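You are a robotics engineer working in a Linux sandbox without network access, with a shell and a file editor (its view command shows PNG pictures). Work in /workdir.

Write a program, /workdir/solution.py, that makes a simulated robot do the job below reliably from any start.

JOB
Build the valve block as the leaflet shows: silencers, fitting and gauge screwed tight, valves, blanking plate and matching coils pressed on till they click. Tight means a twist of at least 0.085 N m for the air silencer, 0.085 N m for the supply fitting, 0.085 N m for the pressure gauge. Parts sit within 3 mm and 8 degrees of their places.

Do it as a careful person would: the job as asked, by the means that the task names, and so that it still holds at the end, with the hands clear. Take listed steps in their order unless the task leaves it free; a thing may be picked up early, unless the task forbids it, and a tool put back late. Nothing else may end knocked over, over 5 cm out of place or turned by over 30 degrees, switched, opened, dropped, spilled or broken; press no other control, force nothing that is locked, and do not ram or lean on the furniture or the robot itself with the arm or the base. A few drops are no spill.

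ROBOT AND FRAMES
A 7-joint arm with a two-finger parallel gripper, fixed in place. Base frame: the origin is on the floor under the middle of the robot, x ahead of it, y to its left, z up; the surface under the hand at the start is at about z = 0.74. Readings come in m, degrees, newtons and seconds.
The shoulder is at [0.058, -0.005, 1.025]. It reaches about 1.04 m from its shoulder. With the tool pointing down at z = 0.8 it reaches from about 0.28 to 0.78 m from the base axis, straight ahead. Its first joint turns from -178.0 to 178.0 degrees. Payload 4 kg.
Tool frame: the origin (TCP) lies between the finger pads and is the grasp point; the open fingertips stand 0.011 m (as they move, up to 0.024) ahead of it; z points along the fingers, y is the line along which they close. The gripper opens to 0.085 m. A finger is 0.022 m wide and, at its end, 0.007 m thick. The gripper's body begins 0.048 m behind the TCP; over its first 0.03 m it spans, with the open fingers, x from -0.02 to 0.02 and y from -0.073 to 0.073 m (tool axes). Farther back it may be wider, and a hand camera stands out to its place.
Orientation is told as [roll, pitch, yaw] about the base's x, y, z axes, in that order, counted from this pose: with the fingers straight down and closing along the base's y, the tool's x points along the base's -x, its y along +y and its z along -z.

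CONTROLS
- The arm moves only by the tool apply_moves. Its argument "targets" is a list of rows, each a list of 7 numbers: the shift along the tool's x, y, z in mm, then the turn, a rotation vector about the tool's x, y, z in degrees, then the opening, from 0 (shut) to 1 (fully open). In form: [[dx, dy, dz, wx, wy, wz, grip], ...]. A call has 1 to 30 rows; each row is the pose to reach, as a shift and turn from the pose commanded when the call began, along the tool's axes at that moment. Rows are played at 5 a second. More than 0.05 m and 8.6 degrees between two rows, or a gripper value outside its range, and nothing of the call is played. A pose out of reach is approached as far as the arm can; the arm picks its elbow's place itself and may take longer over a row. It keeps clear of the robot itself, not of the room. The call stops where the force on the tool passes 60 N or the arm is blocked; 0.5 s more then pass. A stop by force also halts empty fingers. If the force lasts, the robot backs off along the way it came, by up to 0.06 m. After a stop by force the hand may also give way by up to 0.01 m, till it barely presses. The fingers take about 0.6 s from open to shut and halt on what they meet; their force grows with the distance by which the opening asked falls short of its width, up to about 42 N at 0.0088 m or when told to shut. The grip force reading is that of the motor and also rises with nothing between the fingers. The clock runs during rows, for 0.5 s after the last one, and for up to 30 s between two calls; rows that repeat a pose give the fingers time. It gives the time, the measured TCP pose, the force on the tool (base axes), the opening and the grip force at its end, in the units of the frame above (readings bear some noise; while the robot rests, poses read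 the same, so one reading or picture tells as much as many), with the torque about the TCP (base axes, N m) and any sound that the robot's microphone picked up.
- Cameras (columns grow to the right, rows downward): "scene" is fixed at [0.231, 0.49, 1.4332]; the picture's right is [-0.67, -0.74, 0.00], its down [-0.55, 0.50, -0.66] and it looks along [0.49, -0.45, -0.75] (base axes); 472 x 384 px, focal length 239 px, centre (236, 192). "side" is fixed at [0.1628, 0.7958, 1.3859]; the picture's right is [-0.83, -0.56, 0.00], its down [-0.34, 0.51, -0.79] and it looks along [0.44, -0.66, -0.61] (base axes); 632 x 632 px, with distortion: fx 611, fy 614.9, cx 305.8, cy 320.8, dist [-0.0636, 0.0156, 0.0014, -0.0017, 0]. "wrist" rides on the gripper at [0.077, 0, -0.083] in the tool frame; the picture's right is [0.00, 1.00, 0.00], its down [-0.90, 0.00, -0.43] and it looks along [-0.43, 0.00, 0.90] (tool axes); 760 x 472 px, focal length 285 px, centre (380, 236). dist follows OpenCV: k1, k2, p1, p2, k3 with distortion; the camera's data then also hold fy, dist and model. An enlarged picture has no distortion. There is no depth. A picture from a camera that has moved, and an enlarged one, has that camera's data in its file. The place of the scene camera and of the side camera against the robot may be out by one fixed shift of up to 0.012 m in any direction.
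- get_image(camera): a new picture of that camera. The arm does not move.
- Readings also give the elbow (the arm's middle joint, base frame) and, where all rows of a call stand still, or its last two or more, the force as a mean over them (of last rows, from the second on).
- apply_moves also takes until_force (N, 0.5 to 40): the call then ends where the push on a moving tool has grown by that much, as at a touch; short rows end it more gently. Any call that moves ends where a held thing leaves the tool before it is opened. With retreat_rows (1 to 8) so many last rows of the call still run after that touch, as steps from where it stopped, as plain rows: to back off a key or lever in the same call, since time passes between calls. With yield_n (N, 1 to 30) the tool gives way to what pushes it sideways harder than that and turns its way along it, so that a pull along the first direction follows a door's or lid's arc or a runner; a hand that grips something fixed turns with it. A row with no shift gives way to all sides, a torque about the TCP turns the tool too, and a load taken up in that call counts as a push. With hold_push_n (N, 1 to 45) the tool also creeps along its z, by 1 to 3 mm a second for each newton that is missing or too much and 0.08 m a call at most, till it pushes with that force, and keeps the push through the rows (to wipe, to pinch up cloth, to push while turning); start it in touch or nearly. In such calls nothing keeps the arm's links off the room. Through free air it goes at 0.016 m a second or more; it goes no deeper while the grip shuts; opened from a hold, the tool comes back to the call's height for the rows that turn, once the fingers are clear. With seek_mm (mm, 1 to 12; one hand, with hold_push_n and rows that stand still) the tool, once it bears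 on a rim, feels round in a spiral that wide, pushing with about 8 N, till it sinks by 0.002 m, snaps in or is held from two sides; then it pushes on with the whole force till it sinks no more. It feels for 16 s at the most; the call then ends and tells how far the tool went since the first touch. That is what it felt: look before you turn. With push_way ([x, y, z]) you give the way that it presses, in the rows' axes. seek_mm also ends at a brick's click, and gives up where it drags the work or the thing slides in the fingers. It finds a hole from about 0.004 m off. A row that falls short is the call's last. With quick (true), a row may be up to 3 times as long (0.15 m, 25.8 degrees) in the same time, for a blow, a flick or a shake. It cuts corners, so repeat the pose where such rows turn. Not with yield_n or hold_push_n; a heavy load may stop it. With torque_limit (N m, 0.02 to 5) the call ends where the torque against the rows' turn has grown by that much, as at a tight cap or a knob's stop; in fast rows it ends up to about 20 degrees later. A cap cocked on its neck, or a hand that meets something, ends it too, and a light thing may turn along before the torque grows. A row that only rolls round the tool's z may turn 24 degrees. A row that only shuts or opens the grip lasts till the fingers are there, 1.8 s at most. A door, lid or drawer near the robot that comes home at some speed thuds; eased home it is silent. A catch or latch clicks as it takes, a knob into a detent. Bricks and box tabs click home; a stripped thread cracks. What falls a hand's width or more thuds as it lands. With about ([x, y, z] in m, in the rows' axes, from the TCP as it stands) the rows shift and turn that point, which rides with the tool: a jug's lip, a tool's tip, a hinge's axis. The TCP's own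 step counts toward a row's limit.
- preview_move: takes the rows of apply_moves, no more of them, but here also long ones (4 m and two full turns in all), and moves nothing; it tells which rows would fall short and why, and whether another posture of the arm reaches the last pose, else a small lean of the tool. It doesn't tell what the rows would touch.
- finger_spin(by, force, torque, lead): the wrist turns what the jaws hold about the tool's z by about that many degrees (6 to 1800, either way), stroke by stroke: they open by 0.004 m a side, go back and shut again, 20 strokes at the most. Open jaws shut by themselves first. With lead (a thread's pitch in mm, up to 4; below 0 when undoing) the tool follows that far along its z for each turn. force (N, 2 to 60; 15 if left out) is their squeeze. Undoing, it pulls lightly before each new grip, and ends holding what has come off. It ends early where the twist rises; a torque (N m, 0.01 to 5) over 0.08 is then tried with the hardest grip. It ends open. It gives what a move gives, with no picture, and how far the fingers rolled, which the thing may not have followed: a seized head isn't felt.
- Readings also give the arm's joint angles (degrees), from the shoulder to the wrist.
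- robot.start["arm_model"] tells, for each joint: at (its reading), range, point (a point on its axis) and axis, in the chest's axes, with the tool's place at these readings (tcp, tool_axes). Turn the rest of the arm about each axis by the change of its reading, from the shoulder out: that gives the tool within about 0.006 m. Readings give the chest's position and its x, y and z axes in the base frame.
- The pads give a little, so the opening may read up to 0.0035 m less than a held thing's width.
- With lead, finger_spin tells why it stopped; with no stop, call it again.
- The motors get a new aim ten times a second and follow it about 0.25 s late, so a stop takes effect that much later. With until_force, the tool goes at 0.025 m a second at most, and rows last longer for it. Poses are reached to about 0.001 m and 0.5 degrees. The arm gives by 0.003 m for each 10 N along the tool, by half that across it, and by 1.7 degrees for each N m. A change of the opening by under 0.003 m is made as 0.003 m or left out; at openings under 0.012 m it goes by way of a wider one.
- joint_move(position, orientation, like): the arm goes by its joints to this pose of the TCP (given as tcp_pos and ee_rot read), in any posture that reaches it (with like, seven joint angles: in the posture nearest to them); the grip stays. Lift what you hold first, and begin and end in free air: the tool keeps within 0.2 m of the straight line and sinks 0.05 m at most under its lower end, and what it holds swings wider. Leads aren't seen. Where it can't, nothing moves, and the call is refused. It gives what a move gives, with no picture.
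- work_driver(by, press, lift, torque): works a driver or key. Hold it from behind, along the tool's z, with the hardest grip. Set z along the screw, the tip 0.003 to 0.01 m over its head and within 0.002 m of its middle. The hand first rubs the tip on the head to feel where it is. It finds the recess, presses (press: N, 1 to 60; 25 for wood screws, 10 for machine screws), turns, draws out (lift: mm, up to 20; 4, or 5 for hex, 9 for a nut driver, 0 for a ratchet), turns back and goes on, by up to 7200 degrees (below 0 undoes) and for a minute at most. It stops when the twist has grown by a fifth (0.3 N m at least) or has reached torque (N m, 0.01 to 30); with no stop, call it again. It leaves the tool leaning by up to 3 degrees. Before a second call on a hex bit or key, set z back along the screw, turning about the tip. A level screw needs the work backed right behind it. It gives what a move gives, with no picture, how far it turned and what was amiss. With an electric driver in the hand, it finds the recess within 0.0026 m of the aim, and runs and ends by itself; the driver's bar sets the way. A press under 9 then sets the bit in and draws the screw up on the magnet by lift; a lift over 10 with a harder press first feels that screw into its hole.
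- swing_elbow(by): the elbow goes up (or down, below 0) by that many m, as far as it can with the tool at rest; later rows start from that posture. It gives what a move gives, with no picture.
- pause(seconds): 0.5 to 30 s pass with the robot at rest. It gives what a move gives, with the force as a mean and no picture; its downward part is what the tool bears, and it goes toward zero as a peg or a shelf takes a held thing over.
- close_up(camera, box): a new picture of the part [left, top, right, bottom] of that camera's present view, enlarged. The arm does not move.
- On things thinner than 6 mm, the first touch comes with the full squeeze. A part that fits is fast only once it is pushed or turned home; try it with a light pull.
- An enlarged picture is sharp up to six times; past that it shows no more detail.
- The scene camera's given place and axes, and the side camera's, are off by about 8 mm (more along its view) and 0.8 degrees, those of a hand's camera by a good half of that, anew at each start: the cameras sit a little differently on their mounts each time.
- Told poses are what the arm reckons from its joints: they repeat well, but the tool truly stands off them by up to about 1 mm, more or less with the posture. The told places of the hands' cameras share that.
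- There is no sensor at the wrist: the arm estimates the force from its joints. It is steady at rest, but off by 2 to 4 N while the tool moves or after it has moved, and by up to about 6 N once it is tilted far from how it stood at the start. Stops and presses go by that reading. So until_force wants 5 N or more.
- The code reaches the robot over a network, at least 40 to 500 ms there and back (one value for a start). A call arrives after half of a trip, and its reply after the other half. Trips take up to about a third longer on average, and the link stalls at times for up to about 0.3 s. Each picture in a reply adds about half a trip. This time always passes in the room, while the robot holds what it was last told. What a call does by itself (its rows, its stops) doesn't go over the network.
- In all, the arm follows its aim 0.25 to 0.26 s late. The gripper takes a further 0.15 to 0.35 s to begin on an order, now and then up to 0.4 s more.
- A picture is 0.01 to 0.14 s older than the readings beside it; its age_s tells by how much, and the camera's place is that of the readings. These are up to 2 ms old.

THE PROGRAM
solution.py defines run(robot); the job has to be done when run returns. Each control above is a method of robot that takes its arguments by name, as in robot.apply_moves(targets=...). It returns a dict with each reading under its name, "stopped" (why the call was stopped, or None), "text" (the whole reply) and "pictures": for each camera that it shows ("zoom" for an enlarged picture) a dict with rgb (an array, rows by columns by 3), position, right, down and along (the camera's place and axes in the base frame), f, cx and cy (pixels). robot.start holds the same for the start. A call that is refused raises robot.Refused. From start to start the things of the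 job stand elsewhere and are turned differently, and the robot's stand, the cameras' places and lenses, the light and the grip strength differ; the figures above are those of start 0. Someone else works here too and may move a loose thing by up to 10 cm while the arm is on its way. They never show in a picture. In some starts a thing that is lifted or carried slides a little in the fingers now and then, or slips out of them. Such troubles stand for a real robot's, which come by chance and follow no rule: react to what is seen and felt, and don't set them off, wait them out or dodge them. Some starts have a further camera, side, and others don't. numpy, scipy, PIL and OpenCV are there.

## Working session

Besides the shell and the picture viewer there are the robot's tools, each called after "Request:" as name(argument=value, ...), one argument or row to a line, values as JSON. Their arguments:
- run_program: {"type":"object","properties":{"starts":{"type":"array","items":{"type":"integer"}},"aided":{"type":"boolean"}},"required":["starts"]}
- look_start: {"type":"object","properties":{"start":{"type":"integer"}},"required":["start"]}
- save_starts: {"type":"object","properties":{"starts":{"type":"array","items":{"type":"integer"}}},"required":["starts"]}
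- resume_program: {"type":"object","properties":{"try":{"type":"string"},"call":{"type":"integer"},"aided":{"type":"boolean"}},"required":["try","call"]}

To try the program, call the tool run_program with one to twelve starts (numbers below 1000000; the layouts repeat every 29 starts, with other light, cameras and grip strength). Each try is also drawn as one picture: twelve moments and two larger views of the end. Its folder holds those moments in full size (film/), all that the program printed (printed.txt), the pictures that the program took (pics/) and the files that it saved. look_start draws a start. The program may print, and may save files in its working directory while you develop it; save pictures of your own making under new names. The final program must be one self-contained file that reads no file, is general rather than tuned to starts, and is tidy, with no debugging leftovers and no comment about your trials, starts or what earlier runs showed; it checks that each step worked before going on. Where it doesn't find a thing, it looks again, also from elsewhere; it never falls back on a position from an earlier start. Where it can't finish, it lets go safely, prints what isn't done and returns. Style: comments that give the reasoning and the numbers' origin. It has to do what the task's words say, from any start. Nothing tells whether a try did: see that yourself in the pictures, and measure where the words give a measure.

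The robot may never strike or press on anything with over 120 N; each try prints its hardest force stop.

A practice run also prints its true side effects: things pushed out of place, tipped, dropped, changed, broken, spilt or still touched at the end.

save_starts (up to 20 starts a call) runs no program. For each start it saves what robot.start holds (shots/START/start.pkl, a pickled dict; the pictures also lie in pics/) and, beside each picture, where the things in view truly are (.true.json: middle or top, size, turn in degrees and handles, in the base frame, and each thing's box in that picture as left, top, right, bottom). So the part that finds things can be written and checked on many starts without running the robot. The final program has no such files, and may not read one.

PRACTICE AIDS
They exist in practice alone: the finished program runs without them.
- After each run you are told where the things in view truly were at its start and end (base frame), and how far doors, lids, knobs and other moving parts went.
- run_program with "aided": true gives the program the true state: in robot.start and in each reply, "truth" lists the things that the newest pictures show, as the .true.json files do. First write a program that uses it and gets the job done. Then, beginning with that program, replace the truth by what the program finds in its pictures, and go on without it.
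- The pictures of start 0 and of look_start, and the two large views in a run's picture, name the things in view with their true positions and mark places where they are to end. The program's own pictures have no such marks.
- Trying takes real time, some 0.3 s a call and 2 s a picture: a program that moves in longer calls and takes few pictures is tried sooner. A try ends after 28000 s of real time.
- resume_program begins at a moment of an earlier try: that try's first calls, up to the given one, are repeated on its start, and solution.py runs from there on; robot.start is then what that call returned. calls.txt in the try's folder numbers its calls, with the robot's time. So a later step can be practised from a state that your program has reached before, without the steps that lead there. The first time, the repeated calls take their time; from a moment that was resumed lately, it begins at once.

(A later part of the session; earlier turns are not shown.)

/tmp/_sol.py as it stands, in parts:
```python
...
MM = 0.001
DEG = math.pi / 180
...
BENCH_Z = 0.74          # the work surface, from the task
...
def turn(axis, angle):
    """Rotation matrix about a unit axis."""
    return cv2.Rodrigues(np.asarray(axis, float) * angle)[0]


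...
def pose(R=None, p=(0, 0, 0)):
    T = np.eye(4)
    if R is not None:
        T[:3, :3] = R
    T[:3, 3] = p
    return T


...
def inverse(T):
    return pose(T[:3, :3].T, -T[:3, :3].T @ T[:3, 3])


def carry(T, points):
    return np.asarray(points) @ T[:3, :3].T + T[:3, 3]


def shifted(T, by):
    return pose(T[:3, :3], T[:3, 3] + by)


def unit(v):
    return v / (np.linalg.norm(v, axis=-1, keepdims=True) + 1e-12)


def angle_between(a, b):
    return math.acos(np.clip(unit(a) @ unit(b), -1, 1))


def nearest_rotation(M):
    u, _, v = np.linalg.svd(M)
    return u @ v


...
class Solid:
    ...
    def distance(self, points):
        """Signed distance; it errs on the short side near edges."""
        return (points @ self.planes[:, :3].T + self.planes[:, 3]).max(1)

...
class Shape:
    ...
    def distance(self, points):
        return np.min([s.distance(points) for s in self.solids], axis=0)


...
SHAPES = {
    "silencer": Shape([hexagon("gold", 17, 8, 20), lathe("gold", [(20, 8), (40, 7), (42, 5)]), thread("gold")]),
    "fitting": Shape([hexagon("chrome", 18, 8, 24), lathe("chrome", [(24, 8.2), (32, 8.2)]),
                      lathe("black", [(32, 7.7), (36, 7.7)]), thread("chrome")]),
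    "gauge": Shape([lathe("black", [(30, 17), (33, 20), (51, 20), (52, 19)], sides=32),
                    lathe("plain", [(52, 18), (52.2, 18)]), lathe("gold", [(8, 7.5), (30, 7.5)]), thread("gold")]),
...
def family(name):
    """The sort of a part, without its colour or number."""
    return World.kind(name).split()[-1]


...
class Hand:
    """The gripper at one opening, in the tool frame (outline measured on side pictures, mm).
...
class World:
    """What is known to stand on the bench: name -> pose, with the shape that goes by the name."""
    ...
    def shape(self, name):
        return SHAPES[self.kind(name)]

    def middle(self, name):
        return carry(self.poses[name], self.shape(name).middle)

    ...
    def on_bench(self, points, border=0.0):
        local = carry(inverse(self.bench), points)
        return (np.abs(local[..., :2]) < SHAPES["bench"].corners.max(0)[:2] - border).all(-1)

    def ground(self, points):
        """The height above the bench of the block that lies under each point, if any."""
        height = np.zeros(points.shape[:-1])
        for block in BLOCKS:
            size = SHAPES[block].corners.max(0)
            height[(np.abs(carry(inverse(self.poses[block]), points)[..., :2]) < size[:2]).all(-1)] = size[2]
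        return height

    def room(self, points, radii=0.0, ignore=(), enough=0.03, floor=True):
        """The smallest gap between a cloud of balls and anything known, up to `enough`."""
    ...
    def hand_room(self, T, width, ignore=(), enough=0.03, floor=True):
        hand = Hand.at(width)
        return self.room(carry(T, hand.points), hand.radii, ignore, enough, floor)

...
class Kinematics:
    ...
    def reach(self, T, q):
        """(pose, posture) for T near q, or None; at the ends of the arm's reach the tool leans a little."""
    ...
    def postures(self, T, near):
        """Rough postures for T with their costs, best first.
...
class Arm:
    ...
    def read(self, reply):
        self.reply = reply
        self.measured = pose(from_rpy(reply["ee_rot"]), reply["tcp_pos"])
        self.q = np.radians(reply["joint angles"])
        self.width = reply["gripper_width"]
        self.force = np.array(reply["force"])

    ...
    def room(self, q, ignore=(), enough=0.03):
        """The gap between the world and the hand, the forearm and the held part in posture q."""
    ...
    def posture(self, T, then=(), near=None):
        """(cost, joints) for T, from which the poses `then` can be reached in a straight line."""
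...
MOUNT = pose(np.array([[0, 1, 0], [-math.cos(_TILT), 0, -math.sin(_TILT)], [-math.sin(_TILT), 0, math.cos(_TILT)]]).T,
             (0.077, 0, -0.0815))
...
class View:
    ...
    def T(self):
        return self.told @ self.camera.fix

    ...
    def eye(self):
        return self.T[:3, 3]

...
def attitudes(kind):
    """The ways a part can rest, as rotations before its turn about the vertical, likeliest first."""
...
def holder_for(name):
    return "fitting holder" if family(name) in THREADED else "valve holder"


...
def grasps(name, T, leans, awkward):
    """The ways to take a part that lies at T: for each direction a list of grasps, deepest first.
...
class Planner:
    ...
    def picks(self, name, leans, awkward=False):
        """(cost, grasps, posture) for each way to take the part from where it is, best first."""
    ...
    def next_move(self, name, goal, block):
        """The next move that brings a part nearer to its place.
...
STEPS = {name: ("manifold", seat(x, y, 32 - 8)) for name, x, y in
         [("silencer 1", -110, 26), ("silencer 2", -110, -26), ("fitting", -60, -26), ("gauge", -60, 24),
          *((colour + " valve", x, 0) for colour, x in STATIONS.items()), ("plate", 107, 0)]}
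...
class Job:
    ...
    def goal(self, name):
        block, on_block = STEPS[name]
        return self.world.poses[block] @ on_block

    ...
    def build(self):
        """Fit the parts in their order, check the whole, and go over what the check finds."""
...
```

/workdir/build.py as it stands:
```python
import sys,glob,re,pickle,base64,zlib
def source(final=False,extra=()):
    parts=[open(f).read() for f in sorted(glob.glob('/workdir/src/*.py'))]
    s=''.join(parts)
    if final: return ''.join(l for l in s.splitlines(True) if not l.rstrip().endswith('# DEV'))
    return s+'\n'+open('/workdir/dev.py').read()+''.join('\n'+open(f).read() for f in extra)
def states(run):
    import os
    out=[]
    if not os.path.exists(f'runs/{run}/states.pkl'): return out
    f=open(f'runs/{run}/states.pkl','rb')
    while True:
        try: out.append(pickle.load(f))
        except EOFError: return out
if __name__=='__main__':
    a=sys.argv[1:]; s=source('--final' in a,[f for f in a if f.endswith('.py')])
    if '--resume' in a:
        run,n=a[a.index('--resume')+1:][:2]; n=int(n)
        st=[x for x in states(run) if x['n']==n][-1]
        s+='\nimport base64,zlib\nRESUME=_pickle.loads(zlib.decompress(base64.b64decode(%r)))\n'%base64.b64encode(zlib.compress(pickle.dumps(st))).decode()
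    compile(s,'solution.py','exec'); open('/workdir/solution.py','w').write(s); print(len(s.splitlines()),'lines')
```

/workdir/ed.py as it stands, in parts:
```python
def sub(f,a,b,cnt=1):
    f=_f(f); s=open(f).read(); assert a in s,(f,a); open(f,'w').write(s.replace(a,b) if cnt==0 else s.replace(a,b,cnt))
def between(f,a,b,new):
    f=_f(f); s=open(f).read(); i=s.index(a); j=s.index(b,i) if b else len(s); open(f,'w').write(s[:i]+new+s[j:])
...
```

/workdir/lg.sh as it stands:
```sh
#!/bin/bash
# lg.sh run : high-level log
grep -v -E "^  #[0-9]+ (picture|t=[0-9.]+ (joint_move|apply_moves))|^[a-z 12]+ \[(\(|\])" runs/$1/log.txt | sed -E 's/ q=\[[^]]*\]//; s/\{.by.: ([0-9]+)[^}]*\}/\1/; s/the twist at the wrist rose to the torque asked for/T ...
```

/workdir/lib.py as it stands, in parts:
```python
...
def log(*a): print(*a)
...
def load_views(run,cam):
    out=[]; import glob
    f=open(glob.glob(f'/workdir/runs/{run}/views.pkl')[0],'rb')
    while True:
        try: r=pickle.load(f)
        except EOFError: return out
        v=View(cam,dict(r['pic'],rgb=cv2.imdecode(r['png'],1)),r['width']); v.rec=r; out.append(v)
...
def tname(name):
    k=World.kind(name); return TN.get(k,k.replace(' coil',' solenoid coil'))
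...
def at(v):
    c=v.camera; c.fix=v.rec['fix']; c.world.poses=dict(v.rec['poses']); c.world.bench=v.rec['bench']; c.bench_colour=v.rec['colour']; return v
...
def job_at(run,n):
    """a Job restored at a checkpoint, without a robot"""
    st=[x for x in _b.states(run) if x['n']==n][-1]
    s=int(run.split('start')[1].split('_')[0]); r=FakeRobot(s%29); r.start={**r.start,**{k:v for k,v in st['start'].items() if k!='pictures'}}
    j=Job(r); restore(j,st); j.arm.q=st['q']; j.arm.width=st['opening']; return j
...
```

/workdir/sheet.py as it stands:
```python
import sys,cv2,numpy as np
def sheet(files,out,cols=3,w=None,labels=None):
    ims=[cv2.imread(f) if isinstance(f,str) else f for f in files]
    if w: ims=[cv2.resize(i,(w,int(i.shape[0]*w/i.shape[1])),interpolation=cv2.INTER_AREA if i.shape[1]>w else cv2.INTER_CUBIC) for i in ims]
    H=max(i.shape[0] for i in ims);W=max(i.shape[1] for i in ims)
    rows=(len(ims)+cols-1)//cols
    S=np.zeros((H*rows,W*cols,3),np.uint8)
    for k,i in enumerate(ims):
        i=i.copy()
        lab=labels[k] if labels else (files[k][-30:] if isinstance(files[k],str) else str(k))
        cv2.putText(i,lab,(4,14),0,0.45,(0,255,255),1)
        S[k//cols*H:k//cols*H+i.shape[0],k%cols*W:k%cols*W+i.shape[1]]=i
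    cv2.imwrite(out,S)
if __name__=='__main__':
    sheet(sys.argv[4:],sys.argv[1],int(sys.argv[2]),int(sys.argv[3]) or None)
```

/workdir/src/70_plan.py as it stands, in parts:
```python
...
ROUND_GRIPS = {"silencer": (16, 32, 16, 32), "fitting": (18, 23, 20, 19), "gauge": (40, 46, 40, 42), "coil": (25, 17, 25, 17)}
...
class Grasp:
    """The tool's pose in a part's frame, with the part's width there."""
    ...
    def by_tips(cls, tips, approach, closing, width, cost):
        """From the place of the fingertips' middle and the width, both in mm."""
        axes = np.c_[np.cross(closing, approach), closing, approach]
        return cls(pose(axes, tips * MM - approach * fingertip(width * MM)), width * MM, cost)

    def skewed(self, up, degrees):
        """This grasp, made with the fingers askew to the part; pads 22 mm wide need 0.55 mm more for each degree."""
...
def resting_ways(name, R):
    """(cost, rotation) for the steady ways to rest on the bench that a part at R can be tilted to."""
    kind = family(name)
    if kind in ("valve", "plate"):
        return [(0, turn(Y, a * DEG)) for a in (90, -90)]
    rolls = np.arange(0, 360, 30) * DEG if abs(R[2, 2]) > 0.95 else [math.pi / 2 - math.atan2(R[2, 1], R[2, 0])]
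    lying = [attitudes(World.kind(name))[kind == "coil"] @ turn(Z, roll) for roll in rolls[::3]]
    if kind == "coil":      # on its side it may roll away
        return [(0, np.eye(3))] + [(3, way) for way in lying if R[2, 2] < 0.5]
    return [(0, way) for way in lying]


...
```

View /workdir/v/a.png

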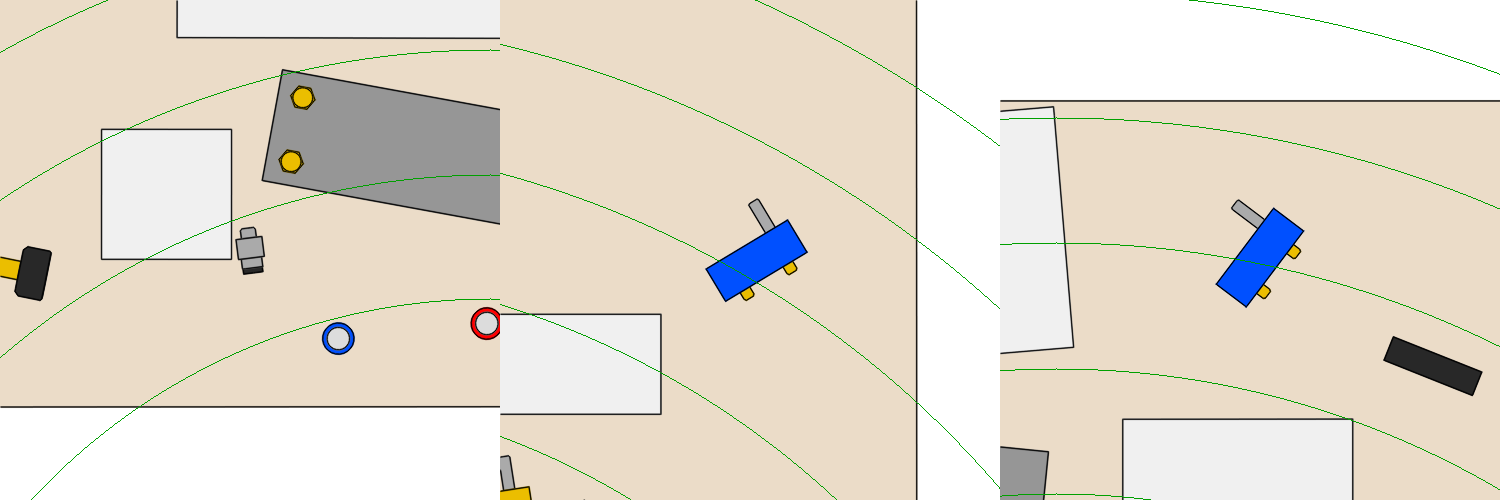

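```bash
cd /workdir && cat > t11.py <<'EOF'
from lib import *
import collections
def why(j,name,leans,awk):
    P,w,arm=j.planner,j.world,j.arm; T0=w.poses[name]; shape=w.shape(name); C=collections.Counter()
    for depths in grasps(name,T0,leans,awk):
        first,hand=depths[0],Hand.at(depths[0].openings[0]); T=T0@first.skew
        key=(round(first.width/MM),round(angle_between(first.tool[:3,2],-Z)/DEG),round(angle_between(first.skew[:3,0],X)/DEG+angle_between(first.skew[:3,1],Y)/DEG))
        if (shape.distance(carry(first.skew@first.tool,hand.points))-hand.radii).min()<=P.ROOM: C[key,'self']+=1; continue
        if not arm.kin.postures(T@first.tool,arm.q): C[key,'reach']+=1; continue
        r='room'
        for g in depths:
            tool=T@g.tool; room,op=P.room(name,tool,g)
            if room>P.ROOM:
                f=arm.posture(tool,[shifted(tool,.01*Z)])
                wi=f and arm.kin.reach(shifted(tool,-P.BACK*tool[:3,2]),f[1])
                r='posture' if not f else 'wayin' if not wi else 'wayroom' if w.hand_room(wi[0],op,[name])<P.ROOM else 'OK'; break
        C[key,r]+=1
    D=collections.defaultdict(list)
    for (k,r),n in sorted(C.items()): D[k].append(f'{r}{n}')
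    for k,v in D.items(): print('  ',k,v)
if __name__=='__main__':
  for run,n,name in(('015_start2',582,'blue valve'),('015_start7',288,'blue valve')):
    j=job_at(run,n); print(run,j.world.middle(name)); why(j,name,(0,30,45,60,75,90,105,120,135,150,180),True)
    print(len(j.planner.picks(name,(0,30,45,60,75,90,105,120,135,150,180))))
EOF
python3 t11.py
```

```text
015_start2 [ 0.7688 -0.4084  0.7495]
   (30, 90, 0) ['reach2', 'self12']
   (76, 30, 0) ['reach2']
   (76, 45, 0) ['reach2']
   (76, 60, 0) ['reach2']
   (76, 75, 0) ['reach2']
   (76, 90, 0) ['reach2']
   (76, 105, 0) ['reach2']
   (76, 120, 0) ['reach2']
   (76, 135, 0) ['reach2']
   (76, 150, 0) ['reach2']
0
015_start7 [ 0.852  -0.1546  0.7492]
   (30, 90, 0) ['reach2', 'self12']
   (76, 30, 0) ['reach2']
   (76, 45, 0) ['reach2']
   (76, 60, 0) ['reach2']
   (76, 75, 0) ['reach2']
   (76, 90, 0) ['reach2']
   (76, 105, 0) ['reach2']
   (76, 120, 0) ['reach2']
   (76, 135, 0) ['reach2']
   (76, 150, 0) ['reach2']
0
```

```bash
cd /workdir && cat > t12.py <<'EOF'
from lib import *
j=job_at('015_start7',288); k=j.arm.kin; print(k.upper,k.fore,k.hand,k.shoulder,np.degrees(k.low),np.degrees(k.high))
T=j.world.poses['blue valve']; print(T)
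for d in grasps('blue valve',T,(105,120,135,150),False):
    t=T@d[0].tool; r=t[:3,3]-k.hand*t[:3,2]-k.shoulder
    print(t[:3,2].round(2),round(d[0].width/MM),r.round(2),np.linalg.norm(r).round(3),len(k.postures(t,j.arm.q)))
EOF
python3 t12.py
```

```text
0.4207583553490366 0.31430746824984945 0.3095000154146126 [0.06   0.0001 1.0248] [-168. -119. -168.    4. -168. -110. -168.] [168. 119. 168. 138. 168. 110. 168.]
[[ 0.0018  0.7997  0.6004  0.8325]
 [-0.0045 -0.6004  0.7997 -0.1806]
 [ 1.     -0.0042  0.0025  0.7492]
 [ 0.      0.      0.      1.    ]]
[ 0.15  0.21 -0.97] 76 [ 0.74 -0.23  0.03] 0.775 0
[ 0.15  0.21 -0.97] 76 [ 0.74 -0.23  0.03] 0.775 0
[ 0.3   0.4  -0.86] 76 [ 0.69 -0.29 -0.  ] 0.751 0
[ 0.3   0.4  -0.86] 76 [ 0.69 -0.29 -0.  ] 0.751 0
[ 0.42  0.57 -0.71] 76 [ 0.66 -0.34 -0.05] 0.74 0
[ 0.42  0.57 -0.71] 76 [ 0.66 -0.34 -0.05] 0.74 0
[ 0.52  0.69 -0.5 ] 76 [ 0.63 -0.38 -0.12] 0.74 0
[ 0.52  0.69 -0.5 ] 76 [ 0.63 -0.38 -0.12] 0.74 0
```

```bash
cd /workdir && nproc && free -g | head -2 && python3 - <<'EOF'
from ed import *
between(70,'    if 90 in leans and (abs(R[2, 2]) < 0.3','def resting_ways','''    if 90 in leans and (abs(R[2, 2]) < 0.3 if kind in ROUND_GRIPS else abs(R[2, 0]) > 0.8):
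        yield from endwise_grasps(name, R, skews)


def endwise_grasps(name, R, skews):
    """Ways to take a lying part by its top and bottom: a valve or plate between its pegs or beyond them."""
    kind = family(name)
    low, high = {"valve": (8, 38), "plate": (8, 24)}.get(kind) or (0, SHAPES[World.kind(name)].corners[:, 2].max() / MM)
    down = -unit(R[2] * ([1, 1, 0] if kind in ROUND_GRIPS else X))
    offsets = (0,) if len(skews) == 1 else (0, -6, 6) if kind in ROUND_GRIPS else (0, -39, 39, -35, 35, -31, 31)
    for slant, offset, skew, flip in itertools.product((0, -20, 20, -35, 35, -50, 50, -60, 60), offsets, skews[:3], (1, -1)):
        approach, middle = turn(Z, slant * DEG) @ down, Z * (low + high) / 2 + offset * np.cross(Z, down)
        cost = 0.8 + 0.04 * abs(offset)
        yield [Grasp.by_tips(middle + approach * depth, approach, flip * Z, high - low, cost + 0.1 * (6 - depth)).skewed(R[2], skew)
               for depth in (6, 4, 2, 0, -2) if depth + 11 * abs(math.sin(slant * DEG)) >= 0]


''')
EOF
cat ed.py; grep -n "def resting_ways" -B3 src/70_plan.py
```

```text
2
               total        used        free      shared  buff/cache   available
Mem:               3           0           3           0           0           3
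def sub(f,a,b,cnt=1):
    f=_f(f); s=open(f).read(); assert a in s,(f,a); open(f,'w').write(s.replace(a,b) if cnt==0 else s.replace(a,b,cnt))
def between(f,a,b,new):
    f=_f(f); s=open(f).read(); i=s.index(a); j=s.index(b,i) if b else len(s); open(f,'w').write(s[:i]+new+s[j:])
def _f(f):
    import glob
    return glob.glob(f'/workdir/src/{f}_*.py')[0] if isinstance(f,int) else f
96-               for depth in (6, 4, 2, 0, -2) if depth + 11 * abs(math.sin(slant * DEG)) >= 0]
97-
98-
99:def resting_ways(name, R):
```

```bash
cd /workdir && cat > mc.py <<'EOF'
from lib import *
import lib,glob,build; lib.log=lambda *a:0
RUNS=['013_start%d'%n for n in(0,5,10,14,26)]+['015_start%d'%n for n in(1,2,3,4,6,7,8,9,11,12)]
def cases():
    out=[]
    for r in RUNS:
        seen=set()
        for s in build.states(r):
            if s['label'] not in seen and s['label'] in STEPS and s['label'] in s['poses']: seen.add(s['label']); out.append((r,s['n'],s['label']))
    return out
C=cases()
def make(seed):
    g=np.random.default_rng(seed); mode='moved' if seed%2 else 'dropped'
    while True:
        run,n,name=C[g.integers(len(C))]; j=job_at(run,n); w=j.world; shape=w.shape(name); T0=w.poses[name]; m=w.middle(name)
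        for _ in range(30):
            if mode=='moved':
                R=turn(Z,g.normal()*.5)@T0[:3,:3]; p=m+turn(Z,g.uniform(0,7))@X*g.uniform(.06,.1); need=.004
            else:
                A=attitudes(World.kind(name)); R=turn(Z,g.uniform(0,7))@A[g.integers(2) if family(name) in('valve','plate','coil') else 0]
                ends=[m,w.middle(holder_for(name)),j.goal(name)[:3,3]]; k=g.integers(2); s=g.uniform()
                p=ends[k]*s+ends[k+1]*(1-s)+g.normal(size=3)*.025; need=0
            p[2]=BENCH_Z+w.ground(p[None])[0]-((shape.corners-shape.middle)@R[2]).min()
            if mode=='moved' and w.ground(p[None])[0]: continue
            T=pose(R,p-R@shape.middle)
            if w.on_bench(p[None],.02)[0] and w.room(carry(T,shape.skin)+Z*.0005,0,[name],floor=False)>need and np.hypot(*p[:2])<.96:
                w.poses[name]=T; return j,name,mode,run
def solve(j,name):
    w=j.world; block=STEPS[name][0]; out=[]
    for k in range(6):
        try: m=j.planner.next_move(name,j.goal(name),block)
        except Trouble as e: return False,out+['NONE']
        out.append(f'{m.name if m.name!=name else ""}>{m.block and m.block[:3]}:{m.cost:.1f}'); w.poses[m.name]=m.destination
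        if m.block==block: return True,out
        if m.block and m.name=='fitting': w.poses[m.name]=shifted(m.destination,-3.5*MM*Z)
    return False,out
if __name__=='__main__':
    seeds=range(*map(int,sys.argv[1].split(':'))) if ':' in sys.argv[1] else map(int,sys.argv[1:])
    for seed in seeds:
        j,name,mode,run=make(seed); m=j.world.middle(name); tilt=round(angle_between(j.world.poses[name][:3,2],Z)/DEG); t=time.time(); ok,out=solve(j,name)
        print('OK  ' if ok else 'FAIL',seed,mode,run,name,m.round(3),tilt,out,round(time.time()-t,1),flush=True)
EOF
export OMP_NUM_THREADS=1 OPENBLAS_NUM_THREADS=1
cat > t13.py <<'EOF'
from mc import *
for run,n,name in(('015_start2',253,'fitting'),('015_start2',582,'blue valve'),('015_start7',288,'blue valve')):
    j=job_at(run,n); t=time.time(); print(run,name,solve(j,name),time.time()-t)
EOF
python3 t13.py; (timeout 500 python3 mc.py 0:150 > mc0.txt &) ; timeout 500 python3 mc.py 150:300 > mc1.txt; sleep 5; cat mc0.txt mc1.txt | grep -c OK; grep FAIL mc0.txt mc1.txt -h
```

```text
015_start2 fitting (True, ['>None:3.5', '>fit:2.1', '>man:0.7']) 13.590998411178589
015_start2 blue valve (True, ['>None:2.5', '>val:2.7', '>man:0.6']) 6.847470998764038
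015_start7 blue valve (True, ['>None:2.4', '>val:2.5', '>man:0.6']) 6.226679563522339
217
FAIL 227 moved 015_start1 plate [ 0.818 -0.12   0.752] 0 ['NONE'] 5.7
```

```bash
cd /workdir && cat mc0.txt mc1.txt | awk '{print $NF}' | sort -n | awk '{a[NR]=$1}END{print NR,a[int(NR/2)],a[int(NR*.9)],a[NR]}'; cat mc0.txt mc1.txt | awk '$NF>12' | cut -c1-200; cat > t14.py <<'EOF'
from mc import *
from t11 import why
ims=[]
for s in map(int,sys.argv[1:]):
    j,name,mode,run=make(s); ims.append(top(j.world,j.world.middle(name),.15,400))
cv2.imwrite('v/a.png',np.hstack(ims))
EOF
python3 t14.py 227
```

```text
218 2.1 10.1 64.5
OK   0 dropped 015_start9 red coil [ 0.567 -0.089  0.768] 90 ['>None:2.0', '>red:0.3'] 17.1
OK   10 dropped 015_start8 red coil [0.538 0.076 0.752] 90 ['>None:1.7', '>red:0.3'] 20.0
OK   16 dropped 015_start3 yellow coil [ 0.7   -0.125  0.752] 90 ['>None:5.9', '>None:1.1', '>yel:0.4'] 62.4
OK   28 dropped 015_start6 blue coil [ 0.565 -0.271  0.752] 90 ['>None:1.6', '>blu:0.3'] 18.5
OK   62 dropped 015_start2 fitting [0.688 0.13  0.781] 90 ['>None:1.6', '>fit:2.1', '>man:0.8'] 14.8
OK   74 dropped 013_start10 blue coil [ 0.713 -0.117  0.768] 90 ['>None:2.0', '>blu:0.4'] 18.1
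OK   100 dropped 015_start8 blue coil [ 0.596 -0.114  0.768] 90 ['>None:2.1', '>blu:0.4'] 17.4
OK   102 dropped 015_start2 fitting [0.529 0.093 0.749] 90 ['>None:4.5', '>fit:2.4', '>man:0.7'] 12.9
OK   103 moved 015_start4 fitting [0.572 0.17  0.749] 90 ['>None:1.2', '>fit:2.2', '>man:0.8'] 13.7
OK   110 dropped 015_start4 red coil [ 0.65  -0.124  0.768] 90 ['>None:1.9', '>red:0.4'] 18.2
OK   153 moved 015_start7 fitting [0.548 0.345 0.749] 90 ['>None:1.2', '>fit:2.1', '>man:0.7'] 14.0
OK   158 dropped 015_start1 red coil [ 0.656 -0.295  0.752] 90 ['>None:1.3', '>red:0.4'] 20.9
OK   160 dropped 013_start0 red coil [ 0.583 -0.059  0.752] 90 ['>None:1.7', '>red:0.4'] 16.0
OK   166 dropped 015_start11 yellow coil [ 0.61  -0.009  0.768] 90 ['>None:2.2', '>yel:0.3'] 19.3
OK   174 dropped 013_start26 yellow coil [ 0.539 -0.145  0.752] 90 ['>None:1.2', '>yel:0.3'] 18.5
OK   201 moved 013_start26 fitting [0.579 0.257 0.749] 90 ['>None:3.1', '>fit:2.2', '>man:0.7'] 20.6
OK   206 dropped 015_start3 yellow coil [ 0.603 -0.164  0.768] 90 ['>None:3.9', '>None:1.1', '>yel:0.4'] 64.5
OK   236 dropped 015_start3 yellow coil [ 0.633 -0.226  0.768] 90 ['>None:2.2', '>yel:0.4'] 20.7
OK   248 dropped 015_start3 blue coil [ 0.554 -0.348  0.752] 90 ['>None:1.4', '>blu:0.3'] 15.9
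OK   252 dropped 015_start9 red coil [ 0.602 -0.16   0.768] 90 ['>None:1.8', '>red:0.3'] 15.8
```

View /workdir/v/a.png

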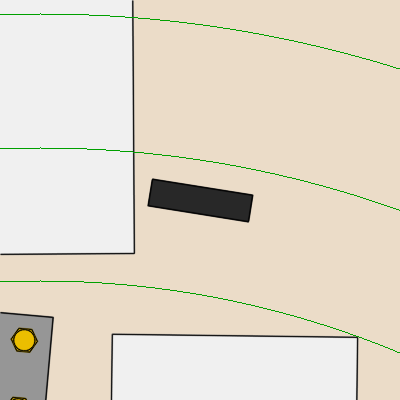

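```bash
cd /workdir && cat > t15.py <<'EOF'
from mc import *
from t11 import why
j,name,mode,run=make(int(sys.argv[1])); why(j,name,(0,30,45,60,75,90,105,120,135,150,180),True)
EOF
python3 t15.py 227; ./lg.sh 015_start9 170 | tail -60 | grep -E "sits|==|TROU" | head -50
```

```text
   (20, 0, 0) ['reach6']
   (20, 0, 30) ['reach12']
   (20, 0, 60) ['reach12']
   (20, 30, 0) ['reach4']
   (20, 30, 30) ['reach8']
   (20, 30, 60) ['OK2', 'reach4', 'room2']
   (20, 45, 0) ['reach4']
   (20, 45, 30) ['reach8']
   (20, 45, 60) ['self8']
   (20, 60, 0) ['reach4']
   (20, 60, 30) ['reach8']
   (20, 60, 60) ['self8']
   (76, 0, 0) ['reach2']
   (76, 30, 0) ['reach2', 'room2']
   (76, 45, 0) ['reach2', 'room2']
   (76, 60, 0) ['reach2', 'room2']
== checkpoint 736 blue valve
== at blue valve [0.4738 0.2108 0.7945] 1
TROUBLE there is no room to press on the blue valve
== checkpoint 746 blue valve
== at blue valve [0.474 0.2107 0.7943] 1
TROUBLE there is no room to press on the blue valve
== checkpoint 784 blue valve
== at blue valve [0.4737 0.2106 0.7947] 1
TROUBLE there is no room to press on the blue valve
== checkpoint 794 blue valve
== at blue valve [0.4738 0.2109 0.7942] 1
TROUBLE there is no room to press on the blue valve
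== checkpoint 831 blue valve
== at blue valve [0.4739 0.2109 0.7943] 1
TROUBLE there is no room to press on the blue valve
== checkpoint 841 blue valve
== at blue valve [0.4737 0.2106 0.7946] 1
TROUBLE there is no room to press on the blue valve
== checkpoint 878 blue valve
== at blue valve [0.4739 0.2106 0.7953] 0
TROUBLE there is no room to press on the blue valve
== checkpoint 888 blue valve
== at blue valve [0.4738 0.2107 0.7944] 1
TROUBLE there is no room to press on the blue valve
== checkpoint 925 blue valve
== at blue valve [0.4739 0.2108 0.7945] 1
TROUBLE there is no room to press on the blue valve
== checkpoint 935 blue valve
== at blue valve [0.4739 0.2109 0.7945] 1
TROUBLE there is no room to press on the blue valve
== checkpoint 972 blue valve
== at blue valve [0.474 0.2106 0.7948] 1
TROUBLE there is no room to press on the blue valve
== checkpoint 982 blue valve
== at blue valve [0.4739 0.2107 0.7946] 1
TROUBLE there is no room to press on the blue valve
TROUBLE the blue valve could not be fitted (there is no room to press on the blue valve)
```

```bash
cd /workdir && python3 - <<'EOF'
from ed import *
sub(70,'''        return [(0, turn(Y, a * DEG)) for a in (90, -90)]
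''','''        return [(0, turn(Y, a * DEG)) for a in (90, -90)] + ([(0, np.eye(3))] if kind == "plate" and R[2, 2] > 0.5 else [])
''')
EOF
python3 mc.py 227; ./lg.sh 015_start9 170 | grep -E "sits|== (final|checkp)|TROU" | head -70 | tail -52
```

```text
OK   227 moved 015_start1 plate [ 0.818 -0.12   0.752] 0 ['>None:2.0', '>man:0.9'] 12.5
== checkpoint 391 blue valve
== checkpoint 416 blue valve
sits blue valve 2 1.0 0.64 [ 0.1 -0.2 -0.2 0. -0. 0. ] 0.92 0.96 [-0.2 0.7 -0.3] 1.6
== checkpoint 447 red valve
== checkpoint 468 red valve
== checkpoint 492 red valve
sits red valve 2 0.94 0.37 [-0.1 -0.1 -0.1 0. 0. 0. ] 0.9 1.0 [ 0.2 -0.5 -0.3] 0.5
== checkpoint 519 yellow valve
== checkpoint 546 yellow valve
sits yellow valve 2 0.98 0.32 [ 0. 0. -0.1 0. -0. 0. ] 0.98 0.89 [ 0.2 -0.5 -0.3] 1.5
== checkpoint 573 plate
sits plate 2 0.98 0.27 [ 0.1 -0.1 -0.1 0. -0. 0. ] 0.98 0.76 [-0.7 0. -1.8] 2.4
== checkpoint 601 blue coil
sits blue coil 2 0.79 0.62 [ 0.7 -0.1 0.1 -0. -0. 0.2] 0.95 0.93 [0.2 0.1 0.5] 0.6
== checkpoint 628 red coil
sits red coil 2 0.98 0.6 [ 0.8 -0.1 -0.3 -0. -0. 0.1] 0.96 0.81 [ 0.1 -0.1 0.2] 0.3
== checkpoint 656 yellow coil
sits yellow coil 2 0.96 0.63 [ 0.1 -0.2 -0.1 0. 0. 0. ] 0.93 0.93 [0.2 0.1 0.6] 0.6
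== checkpoint 685 final
sits silencer 1 3 0.81 0.27 [-0.5 0.1 -0.2 -0. 0. -0.1] 0.93 0.5 [ 0.4 0.8 -1.7] 0.4
sits silencer 2 3 0.81 0.27 [-0.5 0.1 -0.2 -0. 0. -0.1] 0.92 0.67 [-0.4 0.9 -1.8] 0.6
sits silencer 2 2 0.85 0.17 [ 0. 0.6 -0.2 -0. 0. -0. ] 0.94 0.82 [ 0.1 -0.5 -1.6] 0.2
sits fitting 3 0.81 0.27 [-0.5 0.1 -0.2 -0. 0. -0.1] 0.83 0.8 [-0.3 0.5 -1.9] 0.7
sits gauge 3 0.81 0.27 [-0.5 0.1 -0.2 -0. 0. -0.1] 0.96 0.91 [ 0.2 0.5 -1.8] 0.3
sits blue valve 3 0.81 0.27 [-0.5 0.1 -0.2 -0. 0. -0.1] 0.97 0.35 [ 0.1 1. -2.1] 1.7
sits blue valve 2 0.73 0.17 [ 0.1 -0.4 -0.1 -0. -0. -0. ] 0.98 0.42 [ 0.1 1.1 -3. ] 1.4
sits red valve 3 0.81 0.27 [-0.5 0.1 -0.2 -0. 0. -0.1] 1.0 0.34 [ 0.7 -0.4 -1.9] 0.4
sits red valve 2 0.78 0.17 [ 0.1 0.1 -0.1 0. 0. -0. ] 1.0 0.41 [ 0.1 0.8 -2.7] 1.4
sits yellow valve 3 0.81 0.27 [-0.5 0.1 -0.2 -0. 0. -0.1] 1.0 0.35 [ 0.4 -1.1 -1.8] 0.8
sits yellow valve 2 0.74 0.19 [ 0. -0.4 -0.1 0. 0. -0. ] 0.96 0.41 [-0.2 0.8 -2.9] 1.5
sits plate 3 0.81 0.27 [-0.5 0.1 -0.2 -0. 0. -0.1] 0.99 0.36 [ 0.3 0.8 -3.1] 4.6
sits plate 2 0.8 0.19 [-0.1 -0.3 -0.2 0. 0. 0. ] 1.0 0.76 [-0.1 0.8 -1.2] 2.3
sits blue coil 3 0.85 0.38 [-0.1 0.3 -1.1 0. -0. -0.1] 0.85 0.75 [ 0.5 -0.1 -0.6] 0.3
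sits red coil 3 0.89 0.35 [ 0. -0. -1.2 -0. -0. -0. ] 0.91 0.76 [ 0.5 0.1 -0.6] 0.5
sits yellow coil 3 0.99 0.35 [-0.2 -0.7 -1.2 0. -0. 0.2] 0.85 0.59 [ 0.4 0. -0.7] 0.3
== final ['blue valve', 'red valve', 'yellow valve']
== checkpoint 716 blue valve
TROUBLE there is no room to press on the blue valve
== checkpoint 726 blue valve
TROUBLE there is no room to press on the blue valve
== checkpoint 736 blue valve
TROUBLE there is no room to press on the blue valve
== checkpoint 746 blue valve
TROUBLE there is no room to press on the blue valve
== checkpoint 784 blue valve
TROUBLE there is no room to press on the blue valve
== checkpoint 794 blue valve
TROUBLE there is no room to press on the blue valve
== checkpoint 831 blue valve
TROUBLE there is no room to press on the blue valve
== checkpoint 841 blue valve
TROUBLE there is no room to press on the blue valve
```

```bash
cd /workdir && for s in 1 3 4 6 8 11 12; do echo "--- $s: $(tail -1 runs/015_start$s/calls.txt | cut -c1-60) $(grep -o 'real=[0-9]*' runs/015_start$s/log.txt | tail -1)"; ./lg.sh 015_start$s 140 | grep -E "TROU|REFUS|SLID|felt|pushed|== final|set down"; done
```

```text
--- 1: 662 1490.8 s close_up real=1754
TROUBLE the silencer 1 is not as it was
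felt 0.6 [3.2 3.4]
hold blue valve SLID 0.59 0.96 0.89 [3.7 0.9 0. ] [-1.7 0.1 8. ] [ 0. -4.4 -0. ]
felt -0.3 [-1.4 -5. ]
felt -0.1 [0.1 4.9]
hold red valve SLID 0.58 0.86 0.78 [4. 1.6 0. ] [0.7 0.1 6.7] [-0. 2.4 -0. ]
== final []
--- 3: 624 1386.4 s close_up real=1689
hold gauge SLID 0.57 0.99 0.87 [1. 0.5 0. ] [-0.5 0.4 2.9] [ 0. 0.6 -0. ]
felt 0.3 [-1.3 -4.3]
hold yellow valve SLID 0.67 0.94 0.86 [-0.5 0.7 0. ] [-1.7 0.8 1.7] [ 0. -0.4 0. ]
TROUBLE the plate is not as it was
== final []
--- 4: 598 1315.2 s close_up real=1626
REFUSED joint_move {'position': [0.57, -0.03, 0.85], 'like': [4.0, 31.27, 18.0, 110.23, -38.99, 28.23, -13.4]} it found no way there; nothin
REFUSED joint_move {'position': [0.57, -0.03, 0.9], 'like': [5.1, 25.44, 22.16, 112.26, -46.22, 31.06, -0.57]} it found no way there; nothin
REFUSED joint_move {'position': [0.69, 0.07, 0.85], 'like': [14.51, 39.48, 18.53, 103.39, -79.16, 19.7, 22.97]} it found no way there; nothi
== final []
--- 6: 608 1590.2 s close_up real=1790
felt -3.6 [1.2 3.6]
TROUBLE the red valve slipped out of the fingers
hold yellow valve SLID 0.55 0.93 0.94 [2.6 0.9 0. ] [0.6 0.8 7.2] [ 0.1 -2. 0. ]
== final []
--- 8: 623 1361.2 s close_up real=1614
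felt -0.7 [ 4.5 -1.4]
felt -0.9 [-0.1 2.5]
hold yellow valve SLID 0.83 0.95 0.81 [2. 0.2 0. ] [0.7 0. 2. ] [-0. -0.7 0. ]
hold plate SLID 0.84 0.99 0.73 [-1. 0.2 0. ] [-1.9 0. 2.4] [-0. -0.4 0. ]
== final ['plate']
pushed plate 32 0.6 [-13.1 -1.1 32.3] False
pushed plate 42 0.5 [-16.2 -0.8 42.1] False
== final []
--- 11: 611 1387.0 s close_up real=1655
TROUBLE the silencer 1 slipped out of the fingers
TROUBLE the silencer 2 is not as it was
felt -3.6 [-0.1 1.6]
felt 0.9 [-0.7 -1. ]
hold blue valve SLID 0.85 0.98 0.85 [ 0.8 -0.4 0. ] [-0.1 -0.7 1.5] [-0. 0.3 0. ]
hold plate SLID 0.75 0.96 0.73 [ 0.2 -0.9 0. ] [-1.5 -0.6 2.3] [-0. -3. -0.]
== final []
--- 12: 600 1389.0 s close_up real=1638
felt -2.9 [1.1 1. ]
hold blue valve SLID 0.78 0.98 0.86 [0.8 0.2 0. ] [-0.2 -0.2 1.5] [ 0. 0.3 -0. ]
felt 0.1 [2.3 0.9]
hold red valve SLID 0.64 0.96 0.75 [ 0.2 -0.4 0. ] [-1.7 0.1 3. ] [-0. 0.1 0. ]
hold yellow valve SLID 0.78 0.99 0.87 [1.3 0.6 0. ] [-0.4 -0.2 2.4] [-0. -0.9 0. ]
hold plate SLID 0.56 1.0 0.73 [-0.1 0.4 0. ] [-1.6 -0.2 3.7] [-0. -1.6 0. ]
TROUBLE the plate did not click
== final []
```

```bash
cd /workdir && ./lg.sh 015_start12 170 | awk '/checkpoint.*plate/{f=1} /checkpoint.*blue coil/{f=0} f' | head -40; echo; ./lg.sh 015_start8 170 | awk '/checkpoint.*final/{f=1} f' | grep -E "plate" | head -12
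```

```text
== checkpoint 454 plate
== at plate [0.4973 0.1402 0.752 ] 0
== move plate -> manifold cost 0.9 lean 0 w 20 [0.5898 0.2331 0.7633]
pre-grasp plate 1.0 1.0 [ 0.7 0.5 -0. -0. 0. 0.6]
hold plate SLID 0.56 1.0 0.73 [-0.1 0.4 0. ] [-1.6 -0.2 3.7] [-0. -1.6 0. ]
block manifold 0.92 0.17 [ 0.1 -0.3 -0. 0. 0. 0.1]
lowered plate manifold 5.5
pressed plate 22 5.1 [-6.5 -2.9 22.2] False
pressed plate 32 5.0 [-12.7 -5.2 32.4] False
TROUBLE the plate did not click
block found manifold [0.94, 0.89, 0.61, 0.14] 0.39 0.3 0.0
block found valve holder [0.72, 0.78, 0.1, 0.09] 1.0 0.4 0.1
== checkpoint 483 plate
== at plate [0.592 0.2341 0.7842] 3
== move plate -> manifold cost 1.0 lean 0 w 76 [0.5902 0.2329 0.7633]
pre-grasp plate 0.9 1.0 [ 0.3 -0.6 -0. 0. -0. -1. ]
hold plate 0.97 1.0 0.74 [-0. 1.1 0. ] [-1.8 0.2 2.9] [ 0. 0.7 -0. ]
block manifold 1.0 0.08 [ 0.3 -1. 0. 0. 0. 0.1]
lowered plate manifold 5.7
pressed plate 22 0.3 [-4.5 -1.9 21.3] True
block found manifold [0.98, 0.99, 0.68, 0.19] 0.36 0.9 0.1
sits plate 2 0.91 0.23 [ 0. -0. -0. -0. 0. 0.] 0.62 0.65 [ 0.7 -0.7 -1.6] 1.6

sits plate 3 0.81 0.3 [-0. -0.1 0. -0. -0. -0. ] 0.88 0.39 [-0.3 0.7 -1.9] 3.8
sits plate 2 0.84 0.15 [-0.1 -0.4 0.1 -0. -0. 0. ] 0.89 0.76 [ 0.1 0.7 -2. ] 1.9
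== final ['plate']
== checkpoint 600 plate
== at plate [0.6453 0.0104 0.775 ] 1
pushed plate 32 0.6 [-13.1 -1.1 32.3] False
pushed plate 42 0.5 [-16.2 -0.8 42.1] False
sits plate 2 1.0 0.24 [-0. 0. -0. -0. 0. -0.] 0.8 0.83 [-0.6 -0.3 -1.8] 1.9
sits plate 3 0.81 0.3 [ 0.1 0.2 -0.1 0. -0. -0. ] 0.83 0.4 [-0.3 0.9 -1.4] 3.8
```

```bash
cd /workdir && cat > t16.py <<'EOF'
# held part: truth against planned hold, in the tool frame, for each picture taken with a part in hand
from lib import *
import re
def recs(run):
    f=open(f'runs/{run}/views.pkl','rb')
    while True:
        try: yield pickle.load(f)
        except EOFError: return
for run in sys.argv[1:]:
    L=open(f'runs/{run}/log.txt').read().split('\n')
    for r in recs(run):
        if r['held'] and r['truth']:
            p=r['pic']; told=pose(nearest_rotation(np.array([p['right'],p['down'],p['along']]).T),p['position']); tool=told@inverse(MOUNT)
            sh=SHAPES[World.kind(r['held'])]; T=tool@r['hold']; m=carry(T,sh.middle)
            c=[t for t in r['truth'] if t['name']==tname(r['held'])]
            if not c: continue
            t=min(c,key=lambda t:np.linalg.norm(m-t['centre'])); e=(np.array(t['centre'])-m)@tool[:3,:3]/MM
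            i=[k for k,l in enumerate(L) if l.startswith(f"  #{r['n']} picture")][0]
            if L[i+1].startswith('hold'): print(run[4:],r['n'],'true',e.round(0).astype(int),'tilt',t['tilt'],'|',re.sub(r' +',' ',L[i+1][5:]))
EOF
python3 t16.py 015_start1 015_start12 | cut -c1-170
```

```text
start1 70 true [ 4  0 -5] tilt 95 | silencer 1 0.96 1.0 0.81 [ 0.1 0.4 -0. ] [ 1.1 0.3 -1.7] [-0. 0. 0.]
start1 116 true [-1  0  2] tilt 1 | silencer 1 0.99 0.99 0.45 [-0.5 0.1 -0. ] [0.7 0.1 0.4] [-0. 2. -0.]
start1 139 true [1 0 1] tilt 0 | silencer 1 1.0 1.0 0.64 [ 0.9 0.1 -0. ] [1. 0. 0.2] [0. 0.4 0. ]
start1 169 true [3 0 4] tilt 94 | silencer 2 0.93 0.98 1.0 [4.4 0.3 0. ] [2.4 0.2 3.3] [-0. 1.2 0. ]
start1 191 true [0 0 2] tilt 1 | silencer 2 1.0 1.0 0.47 [-0.6 0.3 0. ] [ 0. 0.3 -0.4] [-0. 0.7 -0. ]
start1 216 true [ 1 -1  1] tilt 0 | silencer 2 0.98 0.99 0.6 [0.7 0.1 0. ] [ 1.3 0.2 -0.3] [-0. 0.4 0. ]
start1 244 true [1 0 2] tilt 0 | fitting 1.0 1.0 0.82 [-0.1 0.1 0. ] [-0.3 0.1 0.4] [-0. 0.2 -0. ]
start1 271 true [ 1 -1  0] tilt 0 | fitting 0.94 0.95 0.76 [1.6 0.2 0. ] [1.8 0.2 0.1] [ 0. 0.3 -0. ]
start1 298 true [1 0 1] tilt 1 | gauge 1.0 1.0 0.93 [-0. 0.1 0. ] [-1. 0.1 0.7] [-0. -0.5 -0. ]
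start1 321 true [0 0 0] tilt 1 | gauge 1.0 1.0 0.81 [ 0.8 -0. 0. ] [1. 0.1 0.5] [ 0. 0.7 -0. ]
start1 347 true [1 0 0] tilt 90 | blue valve 1.0 1.0 0.88 [ 0.5 0.1 -0. ] [ 0.6 0.1 -0.4] [0. 0.3 0. ]
start1 370 true [0 0 5] tilt 4 | blue valve SLID 0.59 0.96 0.89 [3.7 0.9 0. ] [-1.7 0.1 8. ] [ 0. -4.4 -0. ]
start1 395 true [1 0 0] tilt 0 | blue valve 0.99 0.99 0.73 [1.2 0.1 0. ] [0.9 0.1 0.5] [ 0. 0.3 -0. ]
start1 424 true [-1  0  1] tilt 0 | red valve 0.98 0.97 0.82 [-0. 0.1 0. ] [ 0.1 0. -0.1] [ 0. 0.5 -0. ]
start1 453 true [0 0 7] tilt 0 | red valve SLID 0.58 0.86 0.78 [4. 1.6 0. ] [0.7 0.1 6.7] [-0. 2.4 -0. ]
start1 482 true [2 0 1] tilt 0 | yellow valve 1.0 1.0 0.9 [1.2 0.1 0. ] [0.8 0.3 0.3] [ 0. -0.6 0. ]
start1 508 true [0 0 0] tilt 0 | yellow valve 0.97 0.96 0.71 [0.1 0.1 0. ] [ 0.5 0.3 -0.1] [ 0. 1.2 -0. ]
start1 536 true [0 0 0] tilt 1 | plate 1.0 1.0 0.77 [0.3 0.4 0. ] [-0.8 -0.1 2.3] [-0. 1.7 -0. ]
start1 562 true [0 0 1] tilt 0 | plate 0.98 0.99 0.72 [-0.2 -0.2 0. ] [-0.5 0.2 1.7] [0. 3. 0.]
start1 589 true [0 0 0] tilt 0 | blue coil 1.0 1.0 0.77 [0.5 0.1 0. ] [0.3 0.1 0.5] [0. 0.4 0. ]
start1 617 true [-1 -1 -1] tilt 0 | red coil 1.0 1.0 0.76 [-1.2 0.2 -0. ] [-1. 0.2 -0.3] [0. 0.1 0. ]
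start1 646 true [0 0 0] tilt 0 | yellow coil 1.0 1.0 0.76 [ 0.1 0.1 -0. ] [ 0.3 0.1 -0.2] [ 0. 0.1 -0. ]
start12 75 true [-1  0  2] tilt 0 | silencer 1 1.0 1.0 0.71 [ 0.6 -0.1 0. ] [-0.8 -0.3 2.6] [-0. 0.6 0. ]
start12 98 true [0 0 0] tilt 0 | silencer 1 1.0 1.0 0.59 [-0. -0.2 -0. ] [-0.1 -0.2 -0.2] [-0. -0.4 -0. ]
start12 129 true [-1  0  1] tilt 94 | silencer 2 0.95 0.97 0.97 [ 0.2 -0.1 0. ] [-0.3 -0.1 1.1] [-0. -0.8 -0. ]
start12 152 true [ 0 -1  2] tilt 1 | silencer 2 0.98 0.99 0.48 [-1.1 0.1 -0. ] [-0.4 0.2 -0.1] [0. 0.9 0. ]
start12 176 true [ 0 -1  0] tilt 0 | silencer 2 1.0 1.0 0.48 [ 0. -0.1 -0. ] [-0.1 -0.1 -0.3] [ 0. -0.7 -0. ]
start12 203 true [2 0 2] tilt 0 | fitting 0.98 0.99 0.86 [0.8 0.1 0. ] [-1.2 -0.1 2.2] [-0. -0.4 -0. ]
start12 227 true [ 0 -1  0] tilt 0 | fitting 0.96 0.96 0.74 [ 0.7 -0.1 0. ] [ 0.1 -0.1 0.7] [-0. -0.2 0. ]
start12 253 true [ 1  0 -1] tilt 1 | gauge 1.0 1.0 0.93 [-2. -0.1 -0. ] [-2.5 -0.2 -0.8] [ 0. -1.1 0. ]
start12 280 true [ 1  0 -1] tilt 2 | gauge 1.0 1.0 0.83 [-0.4 -0.3 0. ] [-1.6 -0.2 0.4] [-0. -1.3 -0. ]
start12 309 true [0 0 2] tilt 0 | blue valve SLID 0.78 0.98 0.86 [0.8 0.2 0. ] [-0.2 -0.2 1.5] [ 0. 0.3 -0. ]
start12 336 true [1 0 0] tilt 0 | blue valve 0.91 1.0 0.82 [ 0.6 -0.3 0. ] [-0.1 -0.4 1.6] [ 0. 0.2 -0. ]
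start12 364 true [1 0 3] tilt 1 | red valve 0.95 0.99 0.93 [ 0.2 -0.9 0. ] [-1.8 -0.2 2.1] [-0. -0.2 -0. ]
start12 390 true [1 0 1] tilt 0 | red valve SLID 0.64 0.96 0.75 [ 0.2 -0.4 0. ] [-1.7 0.1 3. ] [-0. 0.1 0. ]
start12 420 true [0 0 1] tilt 0 | yellow valve SLID 0.78 0.99 0.87 [1.3 0.6 0. ] [-0.4 -0.2 2.4] [-0. -0.9 0. ]
start12 443 true [ 1 -1  1] tilt 0 | yellow valve 0.86 0.95 0.82 [0.4 0. 0. ] [-1. -0.2 2.4] [ 0. -0.5 0. ]
start12 470 true [ 1 -1  1] tilt 0 | plate SLID 0.56 1.0 0.73 [-0.1 0.4 0. ] [-1.6 -0.2 3.7] [-0. -1.6 0. ]
start12 496 true [0 1 1] tilt 2 | plate 0.97 1.0 0.74 [-0. 1.1 0. ] [-1.8 0.2 2.9] [ 0. 0.7 -0. ]
start12 524 true [1 0 0] tilt 0 | blue coil 1.0 1.0 0.71 [ 0.6 -0.2 0. ] [ 0.1 -0.2 1.1] [ 0. 1. -0.]
start12 552 true [ 1  0 -1] tilt 0 | red coil 1.0 1.0 0.76 [-0.1 0. 0. ] [-0.2 0. 0.2] [-0. 0.2 -0. ]
start12 580 true [1 0 0] tilt 0 | yellow coil 1.0 1.0 0.77 [0.5 0. 0. ] [0. 0. 0.7] [-0. 0.3 -0. ]
```

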